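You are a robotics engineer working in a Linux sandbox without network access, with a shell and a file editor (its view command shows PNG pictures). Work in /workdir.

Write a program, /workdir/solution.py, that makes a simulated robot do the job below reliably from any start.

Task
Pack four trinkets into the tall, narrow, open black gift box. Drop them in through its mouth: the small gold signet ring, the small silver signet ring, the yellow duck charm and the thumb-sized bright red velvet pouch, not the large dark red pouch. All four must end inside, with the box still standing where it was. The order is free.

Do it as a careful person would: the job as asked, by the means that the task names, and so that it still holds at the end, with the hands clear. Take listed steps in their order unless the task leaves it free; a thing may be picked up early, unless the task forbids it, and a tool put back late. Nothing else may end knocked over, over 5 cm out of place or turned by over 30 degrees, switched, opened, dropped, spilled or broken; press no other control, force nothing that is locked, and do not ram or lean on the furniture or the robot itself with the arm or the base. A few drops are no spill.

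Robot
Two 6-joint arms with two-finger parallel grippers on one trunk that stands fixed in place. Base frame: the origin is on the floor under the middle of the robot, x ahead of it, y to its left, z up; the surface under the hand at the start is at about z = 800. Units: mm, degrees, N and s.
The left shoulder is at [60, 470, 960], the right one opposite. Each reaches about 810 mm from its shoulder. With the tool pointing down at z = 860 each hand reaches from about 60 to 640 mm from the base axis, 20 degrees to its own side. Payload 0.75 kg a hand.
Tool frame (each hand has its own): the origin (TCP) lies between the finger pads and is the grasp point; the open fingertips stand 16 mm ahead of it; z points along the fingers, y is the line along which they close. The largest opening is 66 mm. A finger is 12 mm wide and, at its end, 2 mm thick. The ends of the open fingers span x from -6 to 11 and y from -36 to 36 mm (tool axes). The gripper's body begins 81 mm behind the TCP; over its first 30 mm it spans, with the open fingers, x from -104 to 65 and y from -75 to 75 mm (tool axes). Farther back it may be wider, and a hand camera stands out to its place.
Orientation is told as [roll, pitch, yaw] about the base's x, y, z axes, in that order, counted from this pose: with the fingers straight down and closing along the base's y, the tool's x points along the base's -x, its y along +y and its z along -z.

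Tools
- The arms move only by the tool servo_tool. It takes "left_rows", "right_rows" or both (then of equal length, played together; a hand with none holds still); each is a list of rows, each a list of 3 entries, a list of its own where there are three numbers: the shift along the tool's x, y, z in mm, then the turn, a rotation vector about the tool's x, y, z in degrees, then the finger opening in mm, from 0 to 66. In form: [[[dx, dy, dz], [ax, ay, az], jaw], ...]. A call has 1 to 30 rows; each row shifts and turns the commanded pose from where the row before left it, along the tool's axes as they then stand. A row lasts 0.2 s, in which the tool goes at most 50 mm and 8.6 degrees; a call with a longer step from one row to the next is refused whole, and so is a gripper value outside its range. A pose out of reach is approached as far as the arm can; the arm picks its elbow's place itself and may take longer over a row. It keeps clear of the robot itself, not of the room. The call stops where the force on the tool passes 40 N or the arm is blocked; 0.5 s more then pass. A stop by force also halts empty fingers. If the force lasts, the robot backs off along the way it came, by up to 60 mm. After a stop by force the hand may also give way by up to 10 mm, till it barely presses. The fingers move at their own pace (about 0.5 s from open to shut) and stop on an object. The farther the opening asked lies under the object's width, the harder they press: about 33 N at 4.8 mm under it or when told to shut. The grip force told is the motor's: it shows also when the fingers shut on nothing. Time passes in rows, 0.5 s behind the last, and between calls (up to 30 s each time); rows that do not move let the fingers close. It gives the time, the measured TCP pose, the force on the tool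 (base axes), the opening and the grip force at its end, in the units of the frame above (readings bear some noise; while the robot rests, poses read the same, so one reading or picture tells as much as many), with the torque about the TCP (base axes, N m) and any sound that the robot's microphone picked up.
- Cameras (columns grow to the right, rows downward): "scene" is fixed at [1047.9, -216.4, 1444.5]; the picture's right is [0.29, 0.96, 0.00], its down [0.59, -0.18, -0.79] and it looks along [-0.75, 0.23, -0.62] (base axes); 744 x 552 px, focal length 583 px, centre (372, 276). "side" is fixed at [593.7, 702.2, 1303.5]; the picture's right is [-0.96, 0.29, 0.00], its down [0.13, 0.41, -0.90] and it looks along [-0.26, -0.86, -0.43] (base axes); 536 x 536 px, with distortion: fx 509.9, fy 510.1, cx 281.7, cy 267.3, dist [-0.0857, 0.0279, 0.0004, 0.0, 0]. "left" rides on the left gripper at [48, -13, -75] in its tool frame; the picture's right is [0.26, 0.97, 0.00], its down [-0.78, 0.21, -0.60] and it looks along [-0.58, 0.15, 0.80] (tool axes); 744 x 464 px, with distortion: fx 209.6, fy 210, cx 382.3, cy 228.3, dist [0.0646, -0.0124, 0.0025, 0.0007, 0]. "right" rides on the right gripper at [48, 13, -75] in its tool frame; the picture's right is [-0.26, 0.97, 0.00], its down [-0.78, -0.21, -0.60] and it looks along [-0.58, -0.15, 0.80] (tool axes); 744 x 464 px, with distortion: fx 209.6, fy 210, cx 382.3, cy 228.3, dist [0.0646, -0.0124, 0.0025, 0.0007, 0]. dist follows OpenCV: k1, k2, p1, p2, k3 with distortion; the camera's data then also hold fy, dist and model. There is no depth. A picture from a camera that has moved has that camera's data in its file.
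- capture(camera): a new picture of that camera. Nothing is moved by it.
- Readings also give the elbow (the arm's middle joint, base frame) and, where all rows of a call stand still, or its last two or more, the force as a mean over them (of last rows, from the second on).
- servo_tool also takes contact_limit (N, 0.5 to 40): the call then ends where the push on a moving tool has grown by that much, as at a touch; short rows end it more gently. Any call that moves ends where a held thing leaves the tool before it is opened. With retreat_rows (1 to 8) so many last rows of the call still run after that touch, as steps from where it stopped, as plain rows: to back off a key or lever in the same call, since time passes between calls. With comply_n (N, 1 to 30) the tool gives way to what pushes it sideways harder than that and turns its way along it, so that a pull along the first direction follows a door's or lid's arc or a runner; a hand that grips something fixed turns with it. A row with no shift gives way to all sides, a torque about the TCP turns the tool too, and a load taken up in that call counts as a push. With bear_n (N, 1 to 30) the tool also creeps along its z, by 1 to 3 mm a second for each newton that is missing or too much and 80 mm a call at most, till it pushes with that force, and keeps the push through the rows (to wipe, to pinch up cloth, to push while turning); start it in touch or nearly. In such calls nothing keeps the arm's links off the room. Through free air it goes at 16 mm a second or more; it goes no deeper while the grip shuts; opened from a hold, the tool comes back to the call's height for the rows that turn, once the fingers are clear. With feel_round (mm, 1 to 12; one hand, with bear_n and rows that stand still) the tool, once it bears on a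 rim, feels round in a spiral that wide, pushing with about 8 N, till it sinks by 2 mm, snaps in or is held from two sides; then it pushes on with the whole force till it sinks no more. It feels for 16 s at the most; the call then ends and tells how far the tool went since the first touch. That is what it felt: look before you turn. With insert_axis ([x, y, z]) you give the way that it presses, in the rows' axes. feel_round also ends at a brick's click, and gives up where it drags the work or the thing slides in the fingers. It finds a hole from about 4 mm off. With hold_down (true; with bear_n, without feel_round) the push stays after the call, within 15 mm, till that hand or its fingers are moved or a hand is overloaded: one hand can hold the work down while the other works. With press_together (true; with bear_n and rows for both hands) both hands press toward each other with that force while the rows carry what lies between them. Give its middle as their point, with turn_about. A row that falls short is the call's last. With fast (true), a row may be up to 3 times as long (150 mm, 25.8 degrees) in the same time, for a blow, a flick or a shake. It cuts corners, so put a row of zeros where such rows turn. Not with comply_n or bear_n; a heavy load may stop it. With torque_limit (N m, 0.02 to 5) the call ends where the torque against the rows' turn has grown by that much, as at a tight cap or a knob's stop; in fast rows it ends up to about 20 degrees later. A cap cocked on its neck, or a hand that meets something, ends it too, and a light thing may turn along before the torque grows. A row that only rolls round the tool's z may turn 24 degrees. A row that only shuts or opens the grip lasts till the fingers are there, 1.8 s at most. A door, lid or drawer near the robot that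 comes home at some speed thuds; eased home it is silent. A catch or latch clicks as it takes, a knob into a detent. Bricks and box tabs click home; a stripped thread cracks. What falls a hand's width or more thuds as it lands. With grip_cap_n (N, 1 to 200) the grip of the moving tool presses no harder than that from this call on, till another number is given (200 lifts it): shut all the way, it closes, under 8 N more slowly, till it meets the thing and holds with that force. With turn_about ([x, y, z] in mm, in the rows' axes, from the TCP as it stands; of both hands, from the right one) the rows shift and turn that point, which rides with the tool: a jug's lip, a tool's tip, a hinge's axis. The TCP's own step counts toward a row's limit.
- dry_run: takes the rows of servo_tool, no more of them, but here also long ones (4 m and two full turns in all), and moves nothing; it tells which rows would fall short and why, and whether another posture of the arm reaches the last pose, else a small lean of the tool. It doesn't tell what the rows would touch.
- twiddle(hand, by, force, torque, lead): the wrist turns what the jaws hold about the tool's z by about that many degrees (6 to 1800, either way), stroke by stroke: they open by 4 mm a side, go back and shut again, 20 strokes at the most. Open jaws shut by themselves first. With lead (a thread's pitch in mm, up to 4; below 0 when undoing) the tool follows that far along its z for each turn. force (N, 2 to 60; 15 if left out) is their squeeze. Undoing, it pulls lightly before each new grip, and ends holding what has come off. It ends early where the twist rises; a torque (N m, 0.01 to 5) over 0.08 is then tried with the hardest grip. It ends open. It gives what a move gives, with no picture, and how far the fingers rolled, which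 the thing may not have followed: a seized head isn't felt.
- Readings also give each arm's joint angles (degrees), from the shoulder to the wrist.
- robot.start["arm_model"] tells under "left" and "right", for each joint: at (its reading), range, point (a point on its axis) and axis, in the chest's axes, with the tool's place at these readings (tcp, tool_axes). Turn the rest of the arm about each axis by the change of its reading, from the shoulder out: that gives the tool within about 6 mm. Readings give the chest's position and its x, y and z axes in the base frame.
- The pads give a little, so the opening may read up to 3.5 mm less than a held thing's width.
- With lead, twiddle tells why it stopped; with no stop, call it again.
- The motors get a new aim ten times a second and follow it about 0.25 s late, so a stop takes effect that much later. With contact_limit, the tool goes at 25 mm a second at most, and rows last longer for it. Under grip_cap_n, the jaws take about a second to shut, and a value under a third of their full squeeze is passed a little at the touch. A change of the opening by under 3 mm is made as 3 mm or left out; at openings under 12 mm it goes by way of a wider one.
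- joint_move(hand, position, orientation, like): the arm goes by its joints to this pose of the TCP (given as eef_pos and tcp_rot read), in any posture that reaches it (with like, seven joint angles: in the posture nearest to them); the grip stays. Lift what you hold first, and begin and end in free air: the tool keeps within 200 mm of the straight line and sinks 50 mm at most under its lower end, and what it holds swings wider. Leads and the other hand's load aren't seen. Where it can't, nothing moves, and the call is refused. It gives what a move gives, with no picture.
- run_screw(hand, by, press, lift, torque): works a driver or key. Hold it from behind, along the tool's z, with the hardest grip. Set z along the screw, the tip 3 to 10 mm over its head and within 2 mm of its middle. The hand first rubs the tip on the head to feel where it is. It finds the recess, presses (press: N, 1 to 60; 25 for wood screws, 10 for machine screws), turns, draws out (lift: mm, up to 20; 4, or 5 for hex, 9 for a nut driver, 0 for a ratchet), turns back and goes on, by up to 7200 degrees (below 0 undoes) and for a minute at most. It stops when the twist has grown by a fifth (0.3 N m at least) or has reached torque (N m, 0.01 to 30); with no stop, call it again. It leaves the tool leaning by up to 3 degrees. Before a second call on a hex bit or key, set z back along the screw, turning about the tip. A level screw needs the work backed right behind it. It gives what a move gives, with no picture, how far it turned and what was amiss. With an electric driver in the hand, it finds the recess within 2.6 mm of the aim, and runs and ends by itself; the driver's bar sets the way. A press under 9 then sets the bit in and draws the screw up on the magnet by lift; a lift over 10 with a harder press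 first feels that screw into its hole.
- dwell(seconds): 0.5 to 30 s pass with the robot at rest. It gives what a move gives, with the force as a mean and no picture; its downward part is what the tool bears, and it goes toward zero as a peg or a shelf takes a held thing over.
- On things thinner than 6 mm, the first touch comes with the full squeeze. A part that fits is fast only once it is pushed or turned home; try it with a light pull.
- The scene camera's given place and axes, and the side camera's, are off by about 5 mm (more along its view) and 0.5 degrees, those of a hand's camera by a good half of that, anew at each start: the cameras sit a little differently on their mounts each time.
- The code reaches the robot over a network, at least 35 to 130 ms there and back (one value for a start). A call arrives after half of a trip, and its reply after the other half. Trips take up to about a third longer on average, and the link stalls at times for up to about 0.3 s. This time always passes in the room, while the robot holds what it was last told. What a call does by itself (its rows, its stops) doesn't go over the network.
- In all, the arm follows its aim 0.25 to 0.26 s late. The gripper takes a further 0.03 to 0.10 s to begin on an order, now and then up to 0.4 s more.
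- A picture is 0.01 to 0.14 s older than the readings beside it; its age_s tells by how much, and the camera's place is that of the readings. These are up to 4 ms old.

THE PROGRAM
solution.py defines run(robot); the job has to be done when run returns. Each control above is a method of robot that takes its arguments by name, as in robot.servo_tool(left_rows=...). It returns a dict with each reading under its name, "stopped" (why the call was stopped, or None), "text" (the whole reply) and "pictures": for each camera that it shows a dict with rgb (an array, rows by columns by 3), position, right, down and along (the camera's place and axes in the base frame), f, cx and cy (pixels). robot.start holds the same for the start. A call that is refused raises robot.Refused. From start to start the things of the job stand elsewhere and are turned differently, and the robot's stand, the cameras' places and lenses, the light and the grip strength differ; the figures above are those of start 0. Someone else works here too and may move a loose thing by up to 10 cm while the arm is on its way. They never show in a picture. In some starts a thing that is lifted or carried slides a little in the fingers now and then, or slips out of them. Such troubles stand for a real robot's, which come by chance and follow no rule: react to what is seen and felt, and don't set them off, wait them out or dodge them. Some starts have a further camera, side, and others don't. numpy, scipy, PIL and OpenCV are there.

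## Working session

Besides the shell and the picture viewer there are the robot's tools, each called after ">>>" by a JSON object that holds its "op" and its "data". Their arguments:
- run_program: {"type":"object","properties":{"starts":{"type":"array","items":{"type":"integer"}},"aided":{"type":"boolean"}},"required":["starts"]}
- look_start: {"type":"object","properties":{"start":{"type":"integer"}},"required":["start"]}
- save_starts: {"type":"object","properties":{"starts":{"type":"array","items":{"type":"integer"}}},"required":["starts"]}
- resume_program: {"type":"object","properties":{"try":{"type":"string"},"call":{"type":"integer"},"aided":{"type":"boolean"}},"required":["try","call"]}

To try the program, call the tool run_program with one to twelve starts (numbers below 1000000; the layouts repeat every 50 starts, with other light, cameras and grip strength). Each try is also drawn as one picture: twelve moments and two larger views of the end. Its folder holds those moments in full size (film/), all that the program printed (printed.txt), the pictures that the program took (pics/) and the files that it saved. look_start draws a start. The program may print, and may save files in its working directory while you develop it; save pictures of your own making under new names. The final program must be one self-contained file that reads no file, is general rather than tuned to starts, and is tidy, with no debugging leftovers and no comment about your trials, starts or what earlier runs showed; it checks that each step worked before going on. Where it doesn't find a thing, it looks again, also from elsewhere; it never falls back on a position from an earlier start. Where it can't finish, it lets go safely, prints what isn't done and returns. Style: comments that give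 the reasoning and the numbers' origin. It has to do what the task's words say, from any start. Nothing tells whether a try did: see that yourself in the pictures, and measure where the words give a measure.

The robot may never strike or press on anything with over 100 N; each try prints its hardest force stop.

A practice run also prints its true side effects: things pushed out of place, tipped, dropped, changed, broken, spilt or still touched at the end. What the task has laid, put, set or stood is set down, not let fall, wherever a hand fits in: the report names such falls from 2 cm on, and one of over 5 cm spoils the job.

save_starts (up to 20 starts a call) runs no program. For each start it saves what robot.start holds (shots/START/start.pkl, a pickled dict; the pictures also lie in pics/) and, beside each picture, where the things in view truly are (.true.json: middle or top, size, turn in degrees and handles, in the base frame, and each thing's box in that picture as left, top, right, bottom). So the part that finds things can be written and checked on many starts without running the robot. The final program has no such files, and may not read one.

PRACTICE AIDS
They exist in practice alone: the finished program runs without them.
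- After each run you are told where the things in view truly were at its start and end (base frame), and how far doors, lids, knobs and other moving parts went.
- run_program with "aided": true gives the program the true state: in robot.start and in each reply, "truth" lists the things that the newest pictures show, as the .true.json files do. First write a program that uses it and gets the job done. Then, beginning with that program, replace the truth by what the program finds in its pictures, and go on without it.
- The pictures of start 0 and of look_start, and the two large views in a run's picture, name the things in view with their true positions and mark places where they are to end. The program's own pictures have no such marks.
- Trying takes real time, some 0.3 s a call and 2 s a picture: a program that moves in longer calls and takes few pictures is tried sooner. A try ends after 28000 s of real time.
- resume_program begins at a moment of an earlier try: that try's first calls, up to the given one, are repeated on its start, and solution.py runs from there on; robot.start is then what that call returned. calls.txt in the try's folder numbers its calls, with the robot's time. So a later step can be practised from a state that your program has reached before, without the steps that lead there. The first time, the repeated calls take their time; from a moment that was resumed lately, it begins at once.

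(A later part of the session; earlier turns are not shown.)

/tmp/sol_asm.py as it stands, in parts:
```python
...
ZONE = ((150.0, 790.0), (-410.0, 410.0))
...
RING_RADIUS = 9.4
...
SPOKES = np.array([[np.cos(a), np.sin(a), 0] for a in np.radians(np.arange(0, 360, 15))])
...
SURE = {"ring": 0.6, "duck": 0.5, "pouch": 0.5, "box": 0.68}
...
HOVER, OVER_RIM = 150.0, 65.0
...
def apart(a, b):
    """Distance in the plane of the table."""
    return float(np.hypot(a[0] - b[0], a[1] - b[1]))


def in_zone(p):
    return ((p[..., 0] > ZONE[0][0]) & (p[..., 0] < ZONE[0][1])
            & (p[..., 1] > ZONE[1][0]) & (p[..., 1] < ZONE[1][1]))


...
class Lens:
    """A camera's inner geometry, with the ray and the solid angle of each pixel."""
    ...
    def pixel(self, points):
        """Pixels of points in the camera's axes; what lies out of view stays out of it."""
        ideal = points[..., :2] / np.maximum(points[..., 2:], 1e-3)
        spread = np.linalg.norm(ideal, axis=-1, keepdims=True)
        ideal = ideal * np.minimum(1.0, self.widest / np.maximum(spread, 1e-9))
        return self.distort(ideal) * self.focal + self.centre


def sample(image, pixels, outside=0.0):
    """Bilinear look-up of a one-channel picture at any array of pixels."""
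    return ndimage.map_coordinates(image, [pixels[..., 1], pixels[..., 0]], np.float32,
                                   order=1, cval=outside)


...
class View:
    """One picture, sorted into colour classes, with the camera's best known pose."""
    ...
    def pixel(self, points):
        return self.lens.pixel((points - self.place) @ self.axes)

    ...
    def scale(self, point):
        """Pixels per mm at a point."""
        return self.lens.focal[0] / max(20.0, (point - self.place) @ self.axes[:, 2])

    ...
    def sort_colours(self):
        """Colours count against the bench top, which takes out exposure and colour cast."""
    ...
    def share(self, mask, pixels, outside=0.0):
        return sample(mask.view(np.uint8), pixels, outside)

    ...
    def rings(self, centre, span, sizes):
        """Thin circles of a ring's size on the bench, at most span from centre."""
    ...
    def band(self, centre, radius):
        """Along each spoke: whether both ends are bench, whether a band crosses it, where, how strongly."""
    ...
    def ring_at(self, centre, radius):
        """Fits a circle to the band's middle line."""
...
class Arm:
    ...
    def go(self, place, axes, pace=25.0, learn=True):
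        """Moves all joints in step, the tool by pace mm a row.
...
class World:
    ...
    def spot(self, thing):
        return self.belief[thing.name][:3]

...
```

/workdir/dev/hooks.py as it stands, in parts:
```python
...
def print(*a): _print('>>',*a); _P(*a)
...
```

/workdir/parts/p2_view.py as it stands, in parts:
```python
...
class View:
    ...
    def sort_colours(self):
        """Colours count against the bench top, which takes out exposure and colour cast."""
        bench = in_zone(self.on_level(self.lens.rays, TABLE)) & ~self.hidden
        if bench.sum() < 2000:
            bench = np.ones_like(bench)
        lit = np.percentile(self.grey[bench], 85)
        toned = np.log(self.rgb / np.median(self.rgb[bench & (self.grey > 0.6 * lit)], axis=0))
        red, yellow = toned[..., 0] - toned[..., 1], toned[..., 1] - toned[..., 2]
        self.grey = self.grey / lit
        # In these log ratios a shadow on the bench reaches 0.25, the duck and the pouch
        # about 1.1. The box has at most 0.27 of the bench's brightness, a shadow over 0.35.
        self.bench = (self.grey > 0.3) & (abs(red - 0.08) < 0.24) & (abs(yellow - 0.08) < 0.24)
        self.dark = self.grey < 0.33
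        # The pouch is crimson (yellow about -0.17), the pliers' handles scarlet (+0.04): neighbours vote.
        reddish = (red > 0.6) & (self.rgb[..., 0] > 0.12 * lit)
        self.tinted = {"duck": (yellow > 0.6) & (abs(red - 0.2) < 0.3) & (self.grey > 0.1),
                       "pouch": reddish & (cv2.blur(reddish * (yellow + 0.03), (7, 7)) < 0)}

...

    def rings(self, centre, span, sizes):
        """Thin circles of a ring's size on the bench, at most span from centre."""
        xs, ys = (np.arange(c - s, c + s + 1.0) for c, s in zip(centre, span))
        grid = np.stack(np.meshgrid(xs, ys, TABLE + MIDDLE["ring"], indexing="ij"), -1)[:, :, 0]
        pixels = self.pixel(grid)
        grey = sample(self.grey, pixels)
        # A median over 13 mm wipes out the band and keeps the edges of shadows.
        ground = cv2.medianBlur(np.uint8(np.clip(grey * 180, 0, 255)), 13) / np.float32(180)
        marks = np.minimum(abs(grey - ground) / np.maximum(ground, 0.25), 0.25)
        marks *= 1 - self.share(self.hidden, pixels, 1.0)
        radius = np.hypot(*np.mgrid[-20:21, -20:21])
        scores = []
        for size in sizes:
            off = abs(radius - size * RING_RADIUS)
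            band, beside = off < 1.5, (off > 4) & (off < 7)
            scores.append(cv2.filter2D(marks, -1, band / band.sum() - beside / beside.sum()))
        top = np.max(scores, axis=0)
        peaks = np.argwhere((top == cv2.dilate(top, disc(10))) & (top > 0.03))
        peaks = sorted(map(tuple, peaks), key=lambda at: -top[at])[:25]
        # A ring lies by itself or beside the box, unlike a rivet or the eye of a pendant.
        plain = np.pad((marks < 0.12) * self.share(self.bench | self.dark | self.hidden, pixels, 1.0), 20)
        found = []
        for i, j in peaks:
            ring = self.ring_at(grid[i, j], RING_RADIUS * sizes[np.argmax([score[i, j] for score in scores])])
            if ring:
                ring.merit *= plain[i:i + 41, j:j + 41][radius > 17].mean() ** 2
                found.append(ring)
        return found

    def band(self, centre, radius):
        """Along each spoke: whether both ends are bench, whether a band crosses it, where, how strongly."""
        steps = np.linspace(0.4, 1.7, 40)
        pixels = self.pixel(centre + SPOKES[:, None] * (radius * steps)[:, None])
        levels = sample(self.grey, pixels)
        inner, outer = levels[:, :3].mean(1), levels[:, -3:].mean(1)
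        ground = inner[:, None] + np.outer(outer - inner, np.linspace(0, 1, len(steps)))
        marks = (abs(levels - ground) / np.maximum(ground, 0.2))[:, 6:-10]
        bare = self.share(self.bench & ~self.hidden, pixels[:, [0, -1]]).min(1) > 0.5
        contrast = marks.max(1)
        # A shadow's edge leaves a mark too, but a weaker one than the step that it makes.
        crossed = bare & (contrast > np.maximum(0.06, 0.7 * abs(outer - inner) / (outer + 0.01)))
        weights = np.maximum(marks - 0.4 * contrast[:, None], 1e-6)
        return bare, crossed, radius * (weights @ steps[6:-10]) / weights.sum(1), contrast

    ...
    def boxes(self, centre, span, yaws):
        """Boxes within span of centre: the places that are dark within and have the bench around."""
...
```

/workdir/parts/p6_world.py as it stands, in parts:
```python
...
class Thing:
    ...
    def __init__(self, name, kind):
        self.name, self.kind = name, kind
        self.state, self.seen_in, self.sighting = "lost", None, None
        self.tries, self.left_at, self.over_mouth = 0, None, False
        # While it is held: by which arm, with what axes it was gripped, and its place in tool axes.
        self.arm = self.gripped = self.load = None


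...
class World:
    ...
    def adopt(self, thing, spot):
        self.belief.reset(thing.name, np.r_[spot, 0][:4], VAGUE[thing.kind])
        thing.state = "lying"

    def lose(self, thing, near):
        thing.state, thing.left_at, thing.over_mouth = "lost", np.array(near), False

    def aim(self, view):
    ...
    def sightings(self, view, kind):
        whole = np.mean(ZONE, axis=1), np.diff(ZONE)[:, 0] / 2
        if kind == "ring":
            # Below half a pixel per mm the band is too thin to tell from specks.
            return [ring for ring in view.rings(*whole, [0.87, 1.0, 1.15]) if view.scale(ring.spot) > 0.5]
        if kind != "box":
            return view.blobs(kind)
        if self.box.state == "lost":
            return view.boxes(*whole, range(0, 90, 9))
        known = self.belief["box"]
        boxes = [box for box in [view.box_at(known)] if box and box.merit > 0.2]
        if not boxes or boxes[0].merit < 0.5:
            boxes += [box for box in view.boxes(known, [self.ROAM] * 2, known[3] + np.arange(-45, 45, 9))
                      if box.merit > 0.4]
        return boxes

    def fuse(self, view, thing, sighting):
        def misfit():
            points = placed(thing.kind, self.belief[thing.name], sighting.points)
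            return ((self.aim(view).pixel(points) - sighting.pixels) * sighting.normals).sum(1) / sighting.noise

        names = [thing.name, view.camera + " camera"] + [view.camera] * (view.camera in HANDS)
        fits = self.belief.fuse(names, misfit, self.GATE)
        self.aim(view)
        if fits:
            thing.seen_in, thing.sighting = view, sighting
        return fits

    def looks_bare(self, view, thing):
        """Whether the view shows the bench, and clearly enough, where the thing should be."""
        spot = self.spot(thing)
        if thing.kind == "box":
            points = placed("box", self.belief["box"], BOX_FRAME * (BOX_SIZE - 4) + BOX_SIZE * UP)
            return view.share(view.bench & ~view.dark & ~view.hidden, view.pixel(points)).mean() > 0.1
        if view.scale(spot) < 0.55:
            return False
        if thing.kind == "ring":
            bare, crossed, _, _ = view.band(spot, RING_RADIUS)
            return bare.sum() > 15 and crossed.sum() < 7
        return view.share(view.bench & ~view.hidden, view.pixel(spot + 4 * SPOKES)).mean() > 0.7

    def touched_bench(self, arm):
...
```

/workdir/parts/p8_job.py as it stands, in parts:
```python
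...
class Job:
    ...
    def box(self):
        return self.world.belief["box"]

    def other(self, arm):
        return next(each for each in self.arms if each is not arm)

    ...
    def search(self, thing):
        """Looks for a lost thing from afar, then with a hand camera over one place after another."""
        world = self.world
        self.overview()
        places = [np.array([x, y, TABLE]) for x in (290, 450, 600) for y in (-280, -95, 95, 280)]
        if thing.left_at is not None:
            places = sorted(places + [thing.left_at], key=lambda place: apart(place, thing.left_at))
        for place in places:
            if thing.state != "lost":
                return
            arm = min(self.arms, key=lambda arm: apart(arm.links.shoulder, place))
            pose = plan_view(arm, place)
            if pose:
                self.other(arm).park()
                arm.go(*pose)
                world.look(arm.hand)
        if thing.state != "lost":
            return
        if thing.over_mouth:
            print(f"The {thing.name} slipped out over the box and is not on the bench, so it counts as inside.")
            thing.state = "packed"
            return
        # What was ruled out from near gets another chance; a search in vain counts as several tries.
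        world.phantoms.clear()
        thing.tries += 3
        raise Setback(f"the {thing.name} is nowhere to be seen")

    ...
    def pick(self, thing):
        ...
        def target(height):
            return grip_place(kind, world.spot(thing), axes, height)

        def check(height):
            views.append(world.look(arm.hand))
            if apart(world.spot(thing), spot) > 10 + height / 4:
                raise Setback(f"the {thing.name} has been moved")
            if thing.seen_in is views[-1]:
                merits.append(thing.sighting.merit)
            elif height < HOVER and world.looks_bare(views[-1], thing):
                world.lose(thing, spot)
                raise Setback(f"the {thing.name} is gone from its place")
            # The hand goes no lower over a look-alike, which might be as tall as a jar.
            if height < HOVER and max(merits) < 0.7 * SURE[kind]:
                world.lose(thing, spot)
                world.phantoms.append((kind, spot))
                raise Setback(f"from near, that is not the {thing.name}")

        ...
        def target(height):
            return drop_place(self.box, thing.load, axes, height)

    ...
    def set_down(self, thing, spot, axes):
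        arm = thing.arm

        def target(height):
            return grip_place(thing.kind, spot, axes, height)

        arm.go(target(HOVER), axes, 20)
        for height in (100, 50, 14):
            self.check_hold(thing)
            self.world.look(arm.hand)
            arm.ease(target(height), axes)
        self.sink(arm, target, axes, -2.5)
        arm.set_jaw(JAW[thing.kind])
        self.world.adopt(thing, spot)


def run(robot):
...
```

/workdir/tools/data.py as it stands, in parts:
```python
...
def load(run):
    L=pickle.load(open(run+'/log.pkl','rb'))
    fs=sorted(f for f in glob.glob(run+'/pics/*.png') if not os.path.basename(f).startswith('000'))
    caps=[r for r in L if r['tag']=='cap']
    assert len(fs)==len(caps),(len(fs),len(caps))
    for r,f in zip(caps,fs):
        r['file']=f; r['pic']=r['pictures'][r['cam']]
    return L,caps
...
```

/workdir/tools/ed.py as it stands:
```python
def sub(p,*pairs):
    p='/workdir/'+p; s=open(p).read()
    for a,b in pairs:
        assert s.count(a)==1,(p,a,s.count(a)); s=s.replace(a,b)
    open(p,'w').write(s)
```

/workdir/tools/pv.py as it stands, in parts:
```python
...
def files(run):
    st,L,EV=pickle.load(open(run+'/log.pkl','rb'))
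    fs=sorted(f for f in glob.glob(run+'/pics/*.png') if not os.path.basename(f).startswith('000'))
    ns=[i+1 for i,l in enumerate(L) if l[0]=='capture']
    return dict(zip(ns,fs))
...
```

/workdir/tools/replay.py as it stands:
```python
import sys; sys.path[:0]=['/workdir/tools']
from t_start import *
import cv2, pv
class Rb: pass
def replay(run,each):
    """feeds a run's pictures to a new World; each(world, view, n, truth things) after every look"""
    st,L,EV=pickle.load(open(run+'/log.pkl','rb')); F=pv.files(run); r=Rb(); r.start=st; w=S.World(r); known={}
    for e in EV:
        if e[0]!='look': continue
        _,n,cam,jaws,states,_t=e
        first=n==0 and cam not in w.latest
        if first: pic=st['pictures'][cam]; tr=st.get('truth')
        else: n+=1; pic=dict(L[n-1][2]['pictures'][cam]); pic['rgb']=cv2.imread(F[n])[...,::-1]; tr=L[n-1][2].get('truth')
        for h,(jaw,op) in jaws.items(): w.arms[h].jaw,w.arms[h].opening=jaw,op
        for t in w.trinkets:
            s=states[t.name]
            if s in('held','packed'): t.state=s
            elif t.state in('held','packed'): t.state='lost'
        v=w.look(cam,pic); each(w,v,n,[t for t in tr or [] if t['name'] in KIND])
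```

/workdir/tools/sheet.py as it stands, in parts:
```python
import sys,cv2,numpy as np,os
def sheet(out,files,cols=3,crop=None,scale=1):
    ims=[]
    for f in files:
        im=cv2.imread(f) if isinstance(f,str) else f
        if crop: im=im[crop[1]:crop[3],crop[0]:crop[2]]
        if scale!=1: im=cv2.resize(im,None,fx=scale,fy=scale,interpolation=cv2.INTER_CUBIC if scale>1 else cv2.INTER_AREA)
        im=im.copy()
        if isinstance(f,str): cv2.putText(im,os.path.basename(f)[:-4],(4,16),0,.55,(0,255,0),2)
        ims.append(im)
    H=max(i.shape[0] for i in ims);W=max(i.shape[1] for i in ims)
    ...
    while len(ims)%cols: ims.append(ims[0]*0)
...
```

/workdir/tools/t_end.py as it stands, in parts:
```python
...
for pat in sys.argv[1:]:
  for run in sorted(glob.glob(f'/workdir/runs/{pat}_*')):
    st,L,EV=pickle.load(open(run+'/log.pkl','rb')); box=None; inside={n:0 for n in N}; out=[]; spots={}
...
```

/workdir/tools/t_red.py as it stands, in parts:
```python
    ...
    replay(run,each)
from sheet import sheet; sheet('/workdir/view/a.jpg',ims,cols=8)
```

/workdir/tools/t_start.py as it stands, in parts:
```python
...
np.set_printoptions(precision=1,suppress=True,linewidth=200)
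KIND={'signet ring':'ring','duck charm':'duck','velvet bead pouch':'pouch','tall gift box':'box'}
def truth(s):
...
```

View /workdir/view/b.jpg

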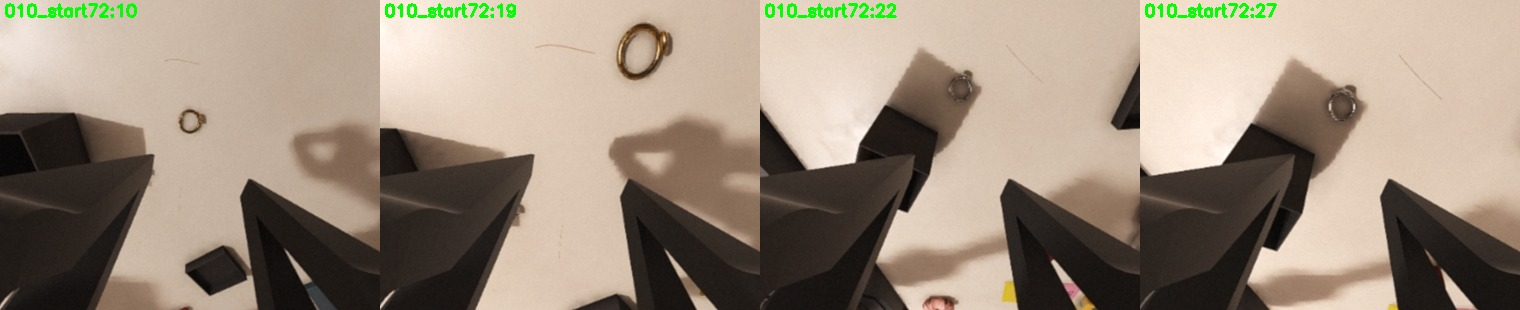

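```bash
cd /workdir && cat > tools/t_ring1.py <<'EOF'
import sys; sys.path[:0]=['/workdir/tools']
from replay import *
import replay as RP
S=RP.S; run,ns=sys.argv[1].split(':'); ns=list(map(int,ns.split(','))); P=np.array(list(map(float,sys.argv[2].split(',')))+[803.]); ims=[]
class Done(Exception): pass
def each(w,v,n,T):
    if n in ns:
        print(n,[(r.spot[:2].round(),round(float(r.merit),2)) for r in v.rings(P[:2],[40,40],[.87,1,1.15])])
        b,c,r,k=v.band(P,9.4); print(' bare',b*1,'\n cros',c*1,'\n rad',r,'\n con',(k*100).astype(int)); ra=v.ring_at(P,9.4); print(' ring_at',ra and (ra.spot,ra.merit))
        g=np.stack(np.meshgrid(P[0]+np.arange(-30,30,.25),P[1]+np.arange(-30,30,.25),803,indexing='ij'),-1)[:,:,0]; px=v.pixel(g)
        G=S.sample(v.grey,px); print(' grey centre',G[120,120].round(2),'row',(G[120,40:200:8]*100).astype(int))
        ims.append(np.uint8(np.dstack([np.clip(G*300,0,255)]*3))); ims.append(np.uint8(np.dstack([v.share(v.bench,px)*255,v.share(v.dark,px)*255,v.share(v.hidden,px)*255])))
    if n>=max(ns): raise Done
try: replay('/workdir/runs/'+run,each)
except Done: pass
from sheet import sheet; sheet('/workdir/view/a.jpg',ims,cols=min(len(ims),6))
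EOF
python3 tools/t_ring1.py 010_start72:7,22,27 400,13
```

```text
7 []
 bare [0 0 0 0 0 0 0 0 0 0 0 0 0 0 0 0 0 0 0 0 0 0 0 0] 
 cros [0 0 0 0 0 0 0 0 0 0 0 0 0 0 0 0 0 0 0 0 0 0 0 0] 
 rad [ 8.8  9.2  9.6  9.7  9.1  9.2  8.4  8.8  9.1  9.2  9.5 10.  10.  10.2 10.6 11.   9.   8.6 10.2 10.1  9.3  8.8  8.3  8.3] 
 con [14 16 21 19 19 30 30 34 25 20 20 25 30 27 25 17  6  9 11 18 19 18 17 15]
 ring_at None
 grey centre 0.41 row [24 25 27 27 27 28 30 33 36 38 40 42 40 36 36 42 54 65 75 82]
22 []
 bare [1 1 1 1 1 1 1 1 1 1 1 1 1 1 1 1 1 1 1 1 1 1 1 1] 
 cros [0 1 1 1 0 1 1 0 1 1 0 0 1 1 1 1 1 1 1 1 1 1 1 1] 
 rad [8.5 9.7 9.4 8.  7.9 8.4 8.8 9.  8.6 9.1 8.5 7.9 9.7 8.8 9.7 8.3 8.7 7.6 8.1 8.9 9.1 8.9 9.1 8.3] 
 con [16 36 45 31 25 41 43 31 33 31 16  9 38 11 11 13 22 24 26 35 41 36 33 23]
 ring_at (array([400.5,  13.1, 803. ]), np.float64(0.8017347532936413))
 grey centre 0.39 row [43 43 41 39 35 34 28 31 37 40 39 38 35 31 33 35 54 78 87 91]
27 []
 bare [1 1 1 1 1 1 1 1 1 1 1 1 1 1 1 1 1 1 1 1 1 1 1 1] 
 cros [1 1 1 1 1 1 1 1 1 1 1 1 1 1 1 1 1 1 1 1 1 1 1 1] 
 rad [9.8 9.5 9.1 7.9 7.9 8.2 9.3 9.4 9.2 8.8 9.  8.8 8.9 9.  8.7 9.4 9.6 7.9 9.6 8.7 8.7 8.2 7.8 9.9] 
 con [ 72  45  44  27  27  45  51  40  30  33  18  82 113  59  29  34  30  19  32  30  40  45  33  65]
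 ring_at (array([400. ,  13.2, 803. ]), np.float64(0.8445610362391825))
 grey centre 0.38 row [41 40 39 37 32 26 27 30 33 36 37 36 33 31 26 38 39 73 85 89]
```

View /workdir/view/a.jpg

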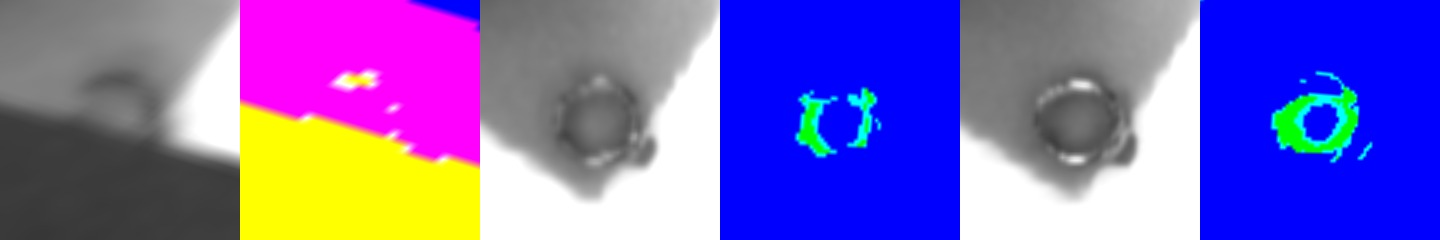

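```bash
cd /workdir && cat > tools/mk_ringset.py <<'EOF'
"""saves rectified patches + views for lying rings, from replays"""
import sys; sys.path[:0]=['/workdir/tools']
from replay import *
import replay as RP
S=RP.S; out=[]
for pat in sys.argv[1:]:
  for run in sorted(glob.glob(f'/workdir/runs/{pat}_*')):
    def each(w,v,n,T):
        true=[t['centre'] for t in T if t['name']=='signet ring' and t['centre'][2]<805]
        spots=[]
        for t in w.trinkets[:2]:
            if t.state=='lying':
                p=w.spot(t); px=v.pixel(p)
                if any(S.apart(p,c)<10 for c in true) and 15<px[0]<v.lens.width-15 and 15<px[1]<v.lens.height-15 and v.scale(p)>.5: spots.append(p.copy())
        if spots: out.append(dict(run=run,n=n,cam=v.camera,place=v.place,axes=v.axes,hidden=np.packbits(v.hidden),spots=spots,true=true))
    replay(run,each)
pickle.dump(out,open('/tmp/ringset_%s.pkl'%'_'.join(sys.argv[1:]),'wb')); print(len(out))
EOF
(python3 tools/mk_ringset.py 009 & python3 tools/mk_ringset.py 010; wait)
cat > tools/t_ringset.py <<'EOF'
import sys; sys.path[:0]=['/workdir/tools']
from t_start import *
import cv2,pv
from sheet import sheet
D=sum((pickle.load(open(f,'rb')) for f in sorted(glob.glob('/tmp/ringset_*.pkl'))),[]); cur=None; res=[]; ims=[]; false=[]; t0=time.time()
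for d in D:
    if d['run']!=cur: cur=d['run']; st=pickle.load(open(cur+'/log.pkl','rb'))[0]; F=pv.files(cur); lens={c:S.Lens(p) for c,p in st['pictures'].items()}
    rgb=st['pictures'][d['cam']]['rgb'] if d['n']==0 else cv2.imread(F[d['n']])[...,::-1]
    v=S.View(d['cam'],lens[d['cam']],rgb); v.place,v.axes=d['place'],d['axes']; v.hidden=np.unpackbits(d['hidden'])[:v.grey.size].reshape(v.grey.shape)>0; v.sort_colours()
    rs=[r for r in v.rings(np.mean(S.ZONE,axis=1),np.diff(S.ZONE)[:,0]/2,[.87,1,1.15]) if v.scale(r.spot)>.5]
    false+=[(round(float(r.merit),2),cur[14:],d['n']) for r in rs if all(S.apart(r.spot,c)>30 for c in d['true'])]
    for p in d['spots']:
        if v.share(v.hidden,v.pixel(p+16*S.SPOKES),1.0).mean()>.2: continue
        m=max([r.merit for r in rs if S.apart(r.spot,p)<8],default=0); seed=v.ring_at(p,9.4); sm=seed.merit if seed else 0
        res.append((m,sm,v.scale(p)))
        if m<.42 and v.scale(p)>.62:
            g=np.stack(np.meshgrid(p[0]+np.arange(-25,25,.4),p[1]+np.arange(-25,25,.4),803,indexing='ij'),-1)[:,:,0]; px=v.pixel(g)
            im=np.uint8(np.dstack([S.sample(v.rgb[...,c],px) for c in(2,1,0)]).clip(0,255)).copy()
            cv2.putText(im,f'{m:.2f} {sm:.2f} s{v.scale(p):.1f}',(2,11),0,.4,(0,255,0),1); cv2.putText(im,f"{cur[14:].replace('start','')}:{d['n']}{d['cam'][:2]}",(2,121),0,.4,(0,255,0),1); ims.append(im)
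res=np.array(res)
for lo,hi in((.5,.62),(.62,.8),(.8,1.5),(1.5,9)):
    k=(res[:,2]>=lo)&(res[:,2]<hi); print(lo,hi,k.sum(),'found>.1 %.2f >.42 %.2f >.6 %.2f | seeded>.42 %.2f'%((res[k,0]>.1).mean(),(res[k,0]>.42).mean(),(res[k,0]>.6).mean(),(res[k,1]>.42).mean()))
print(sorted(false,reverse=True)[:8],'%.0fs'%(time.time()-t0))
sheet('/workdir/view/a.jpg',ims[:60],cols=12)
EOF
python3 tools/t_ringset.py
```

```text
252
288
0.5 0.62 88 found>.1 0.97 >.42 0.97 >.6 0.97 | seeded>.42 0.99
0.62 0.8 147 found>.1 0.95 >.42 0.95 >.6 0.94 | seeded>.42 0.95
0.8 1.5 200 found>.1 0.97 >.42 0.97 >.6 0.96 | seeded>.42 0.99
1.5 9 149 found>.1 0.77 >.42 0.77 >.6 0.73 | seeded>.42 0.80
[(0.64, '010_start71', 23), (0.56, '010_start61', 67), (0.52, '010_start61', 0), (0.52, '009_start61', 0), (0.51, '010_start71', 29), (0.5, '009_start53', 0), (0.49, '009_start57', 0), (0.47, '010_start71', 68)] 131s
```

View /workdir/view/a.jpg

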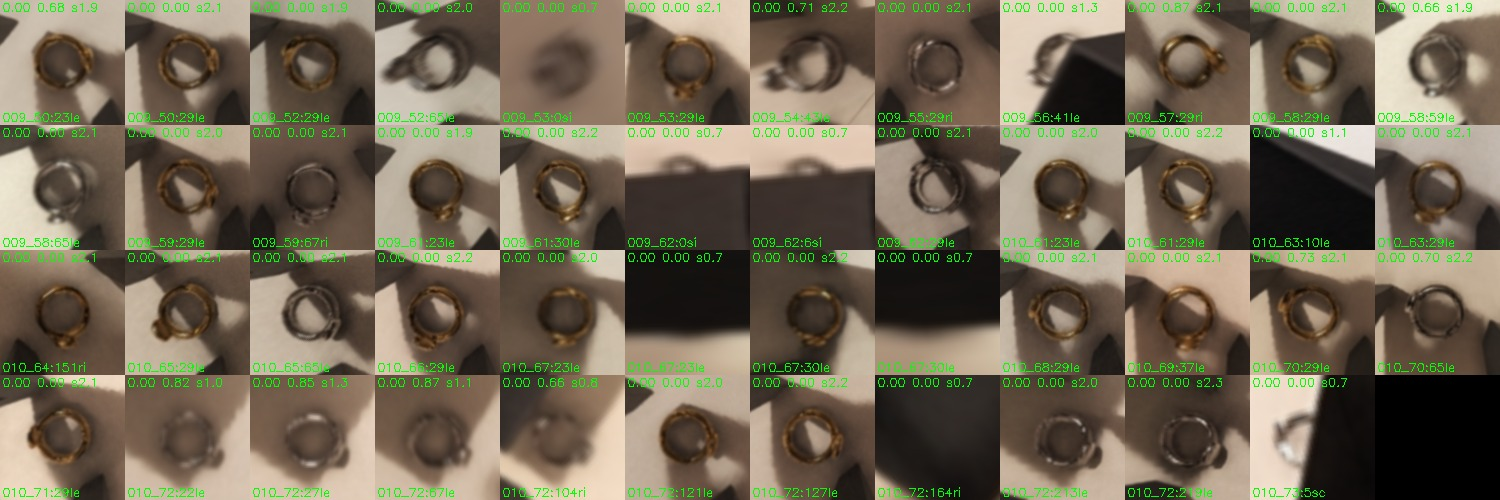

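```bash
cd /workdir && python3 - <<'EOF'
import sys; sys.path.insert(0,'tools')
from ed import sub
sub('parts/p2_view.py',
('''    def rings(self, centre, span, sizes):
        """Thin circles of a ring's size on the bench, at most span from centre."""
        xs, ys = (np.arange(c - s, c + s + 1.0) for c, s in zip(centre, span))
''','''    def rings(self, known):
        """Thin circles of a ring's size on the bench; the known places are tried in any case."""
        xs, ys = (np.arange(low, high + 1.0) for low, high in ZONE)
'''),
('''        scores = []
        for size in sizes:
''','''        sizes, scores = (0.87, 1.0, 1.15), []
        for size in sizes:
'''),
('(top > 0.03))','(top > 0.012))'),
('''        peaks = sorted(map(tuple, peaks), key=lambda at: -top[at])[:25]
''','''        peaks = sorted(map(tuple, peaks), key=lambda at: -top[at])[:60]
        starts = [(i, j, sizes[np.argmax([score[i, j] for score in scores])]) for i, j in peaks]
        starts += [(*np.int32(np.rint(spot - grid[0, 0]))[:2], 1.0) for spot in known if in_zone(spot)]
'''),
('''        for i, j in peaks:
            ring = self.ring_at(grid[i, j], RING_RADIUS * sizes[np.argmax([score[i, j] for score in scores])])
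            if ring:
''','''        for i, j, size in starts:
            # Below half a pixel per mm the band is too thin to tell from specks.
            ring = self.scale(grid[i, j]) > 0.5 and self.ring_at(grid[i, j], RING_RADIUS * size)
            if ring and all(apart(ring.spot, other.spot) > 8 for other in found):
'''),
('''        bare = self.share(self.bench & ~self.hidden, pixels[:, [0, -1]]).min(1) > 0.5
''','''        bare = self.share(self.shaded, pixels[:, [0, -1]]).min(1) > 0.5
'''),
('''        self.bench = (self.grey > 0.3) & (abs(red - 0.08) < 0.24) & (abs(yellow - 0.08) < 0.24)
''','''        plain = (abs(red - 0.08) < 0.24) & (abs(yellow - 0.08) < 0.24)
        self.bench = plain & (self.grey > 0.3)
        # Close to the box or the fingers a shadow is darker still.
        self.shaded = plain & (self.grey > 0.2) & ~self.hidden
'''))
sub('parts/p6_world.py',
('''        whole = np.mean(ZONE, axis=1), np.diff(ZONE)[:, 0] / 2
        if kind == "ring":
            # Below half a pixel per mm the band is too thin to tell from specks.
            return [ring for ring in view.rings(*whole, [0.87, 1.0, 1.15]) if view.scale(ring.spot) > 0.5]
''','''        if kind == "ring":
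            return view.rings([self.spot(thing) for thing in self.trinkets
                               if thing.kind == kind and thing.state == "lying"])
'''),
('view.boxes(*whole, range(0, 90, 9))','view.boxes(np.mean(ZONE, axis=1), np.ptp(ZONE, axis=1) / 2, range(0, 90, 9))'),
('''            bare, crossed, _, _ = view.band(spot, RING_RADIUS)
            return bare.sum() > 15 and crossed.sum() < 7
''','''            bare, crossed, _, _ = view.band(spot, RING_RADIUS)
            lit = view.share(view.bench, view.pixel(spot + RING_RADIUS * SPOKES)) > 0.5
            return (bare & lit).sum() > 15 and crossed.sum() < 7
'''),
('''        thing.state = "lying"

''','''        thing.state, thing.witnesses = "lying", set()

'''),
('''        thing.state, thing.left_at, thing.over_mouth = "lost", np.array(near), False
''','''        thing.state, thing.left_at = "lost", np.array(near)
'''),
('''            thing.seen_in, thing.sighting = view, sighting
''','''            thing.seen_in, thing.sighting = view, sighting
            if sighting.merit > SURE[thing.kind]:
                thing.witnesses.add(view.camera)
'''),
('''        self.tries, self.left_at, self.over_mouth = 0, None, False
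''','''        # The cameras that have seen it clearly at its present place.
        self.witnesses = set()
        # Where it was last known to be, and whether it last left the fingers over the box.
        self.left_at, self.over_mouth = None, False
        self.tries = 0
'''))
sub('parts/p8_job.py',
('''            if height < HOVER and max(merits) < 0.7 * SURE[kind]:
''','''            if height < HOVER and max(merits) < 0.7 * SURE[kind] and len(thing.witnesses) < 2:
'''),
('''        thing.state = "packed"
        arm.go(target(OVER_RIM)''','''        thing.state, thing.over_mouth = "packed", True
        arm.go(target(OVER_RIM)'''),
('''slipped out over the box and is not on the bench''','''left the fingers over the box and is not on the bench'''),
('''        self.world.adopt(thing, spot)
''','''        self.world.adopt(thing, spot)
        thing.over_mouth = False
'''))
sub('tools/t_ringset.py',("v.rings(np.mean(S.ZONE,axis=1),np.diff(S.ZONE)[:,0]/2,[.87,1,1.15])","v.rings([])"),
("    false+=[(round(float(r.merit),2),cur[14:],d['n']) for r in rs if all(S.apart(r.spot,c)>30 for c in d['true'])]\n",
"""    def crop(p,a,b):
        g=np.stack(np.meshgrid(p[0]+np.arange(-25,25,.4),p[1]+np.arange(-25,25,.4),803,indexing='ij'),-1)[:,:,0]; px=v.pixel(g)
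        im=np.uint8(np.dstack([S.sample(v.rgb[...,c],px) for c in(2,1,0)]).clip(0,255)).copy()
        cv2.putText(im,f'{a:.2f} {b} s{v.scale(p):.1f}',(2,11),0,.4,(0,255,0),1); cv2.putText(im,f"{cur[14:].replace('start','')}:{d['n']}{d['cam'][:2]}",(2,121),0,.4,(0,255,0),1); return im
    for r in rs:
        if r.merit>.42 and all(S.apart(r.spot,c)>30 for c in d['true']): false.append((round(float(r.merit),2),cur[14:],d['n'],crop(r.spot,r.merit,'F')))
"""),
("print(sorted(false,reverse=True)[:8],","false.sort(key=lambda f:-f[0]); ims=[f[3] for f in false[:24]]+ims; print(len(false),"))
EOF
python3 tools/t_ringset.py
```

```text
0.5 0.62 88 found>.1 0.98 >.42 0.98 >.6 0.98 | seeded>.42 0.99
0.62 0.8 147 found>.1 0.95 >.42 0.95 >.6 0.94 | seeded>.42 0.95
0.8 1.5 200 found>.1 0.97 >.42 0.97 >.6 0.97 | seeded>.42 0.99
1.5 9 149 found>.1 0.95 >.42 0.95 >.6 0.91 | seeded>.42 0.97
26 142s
```

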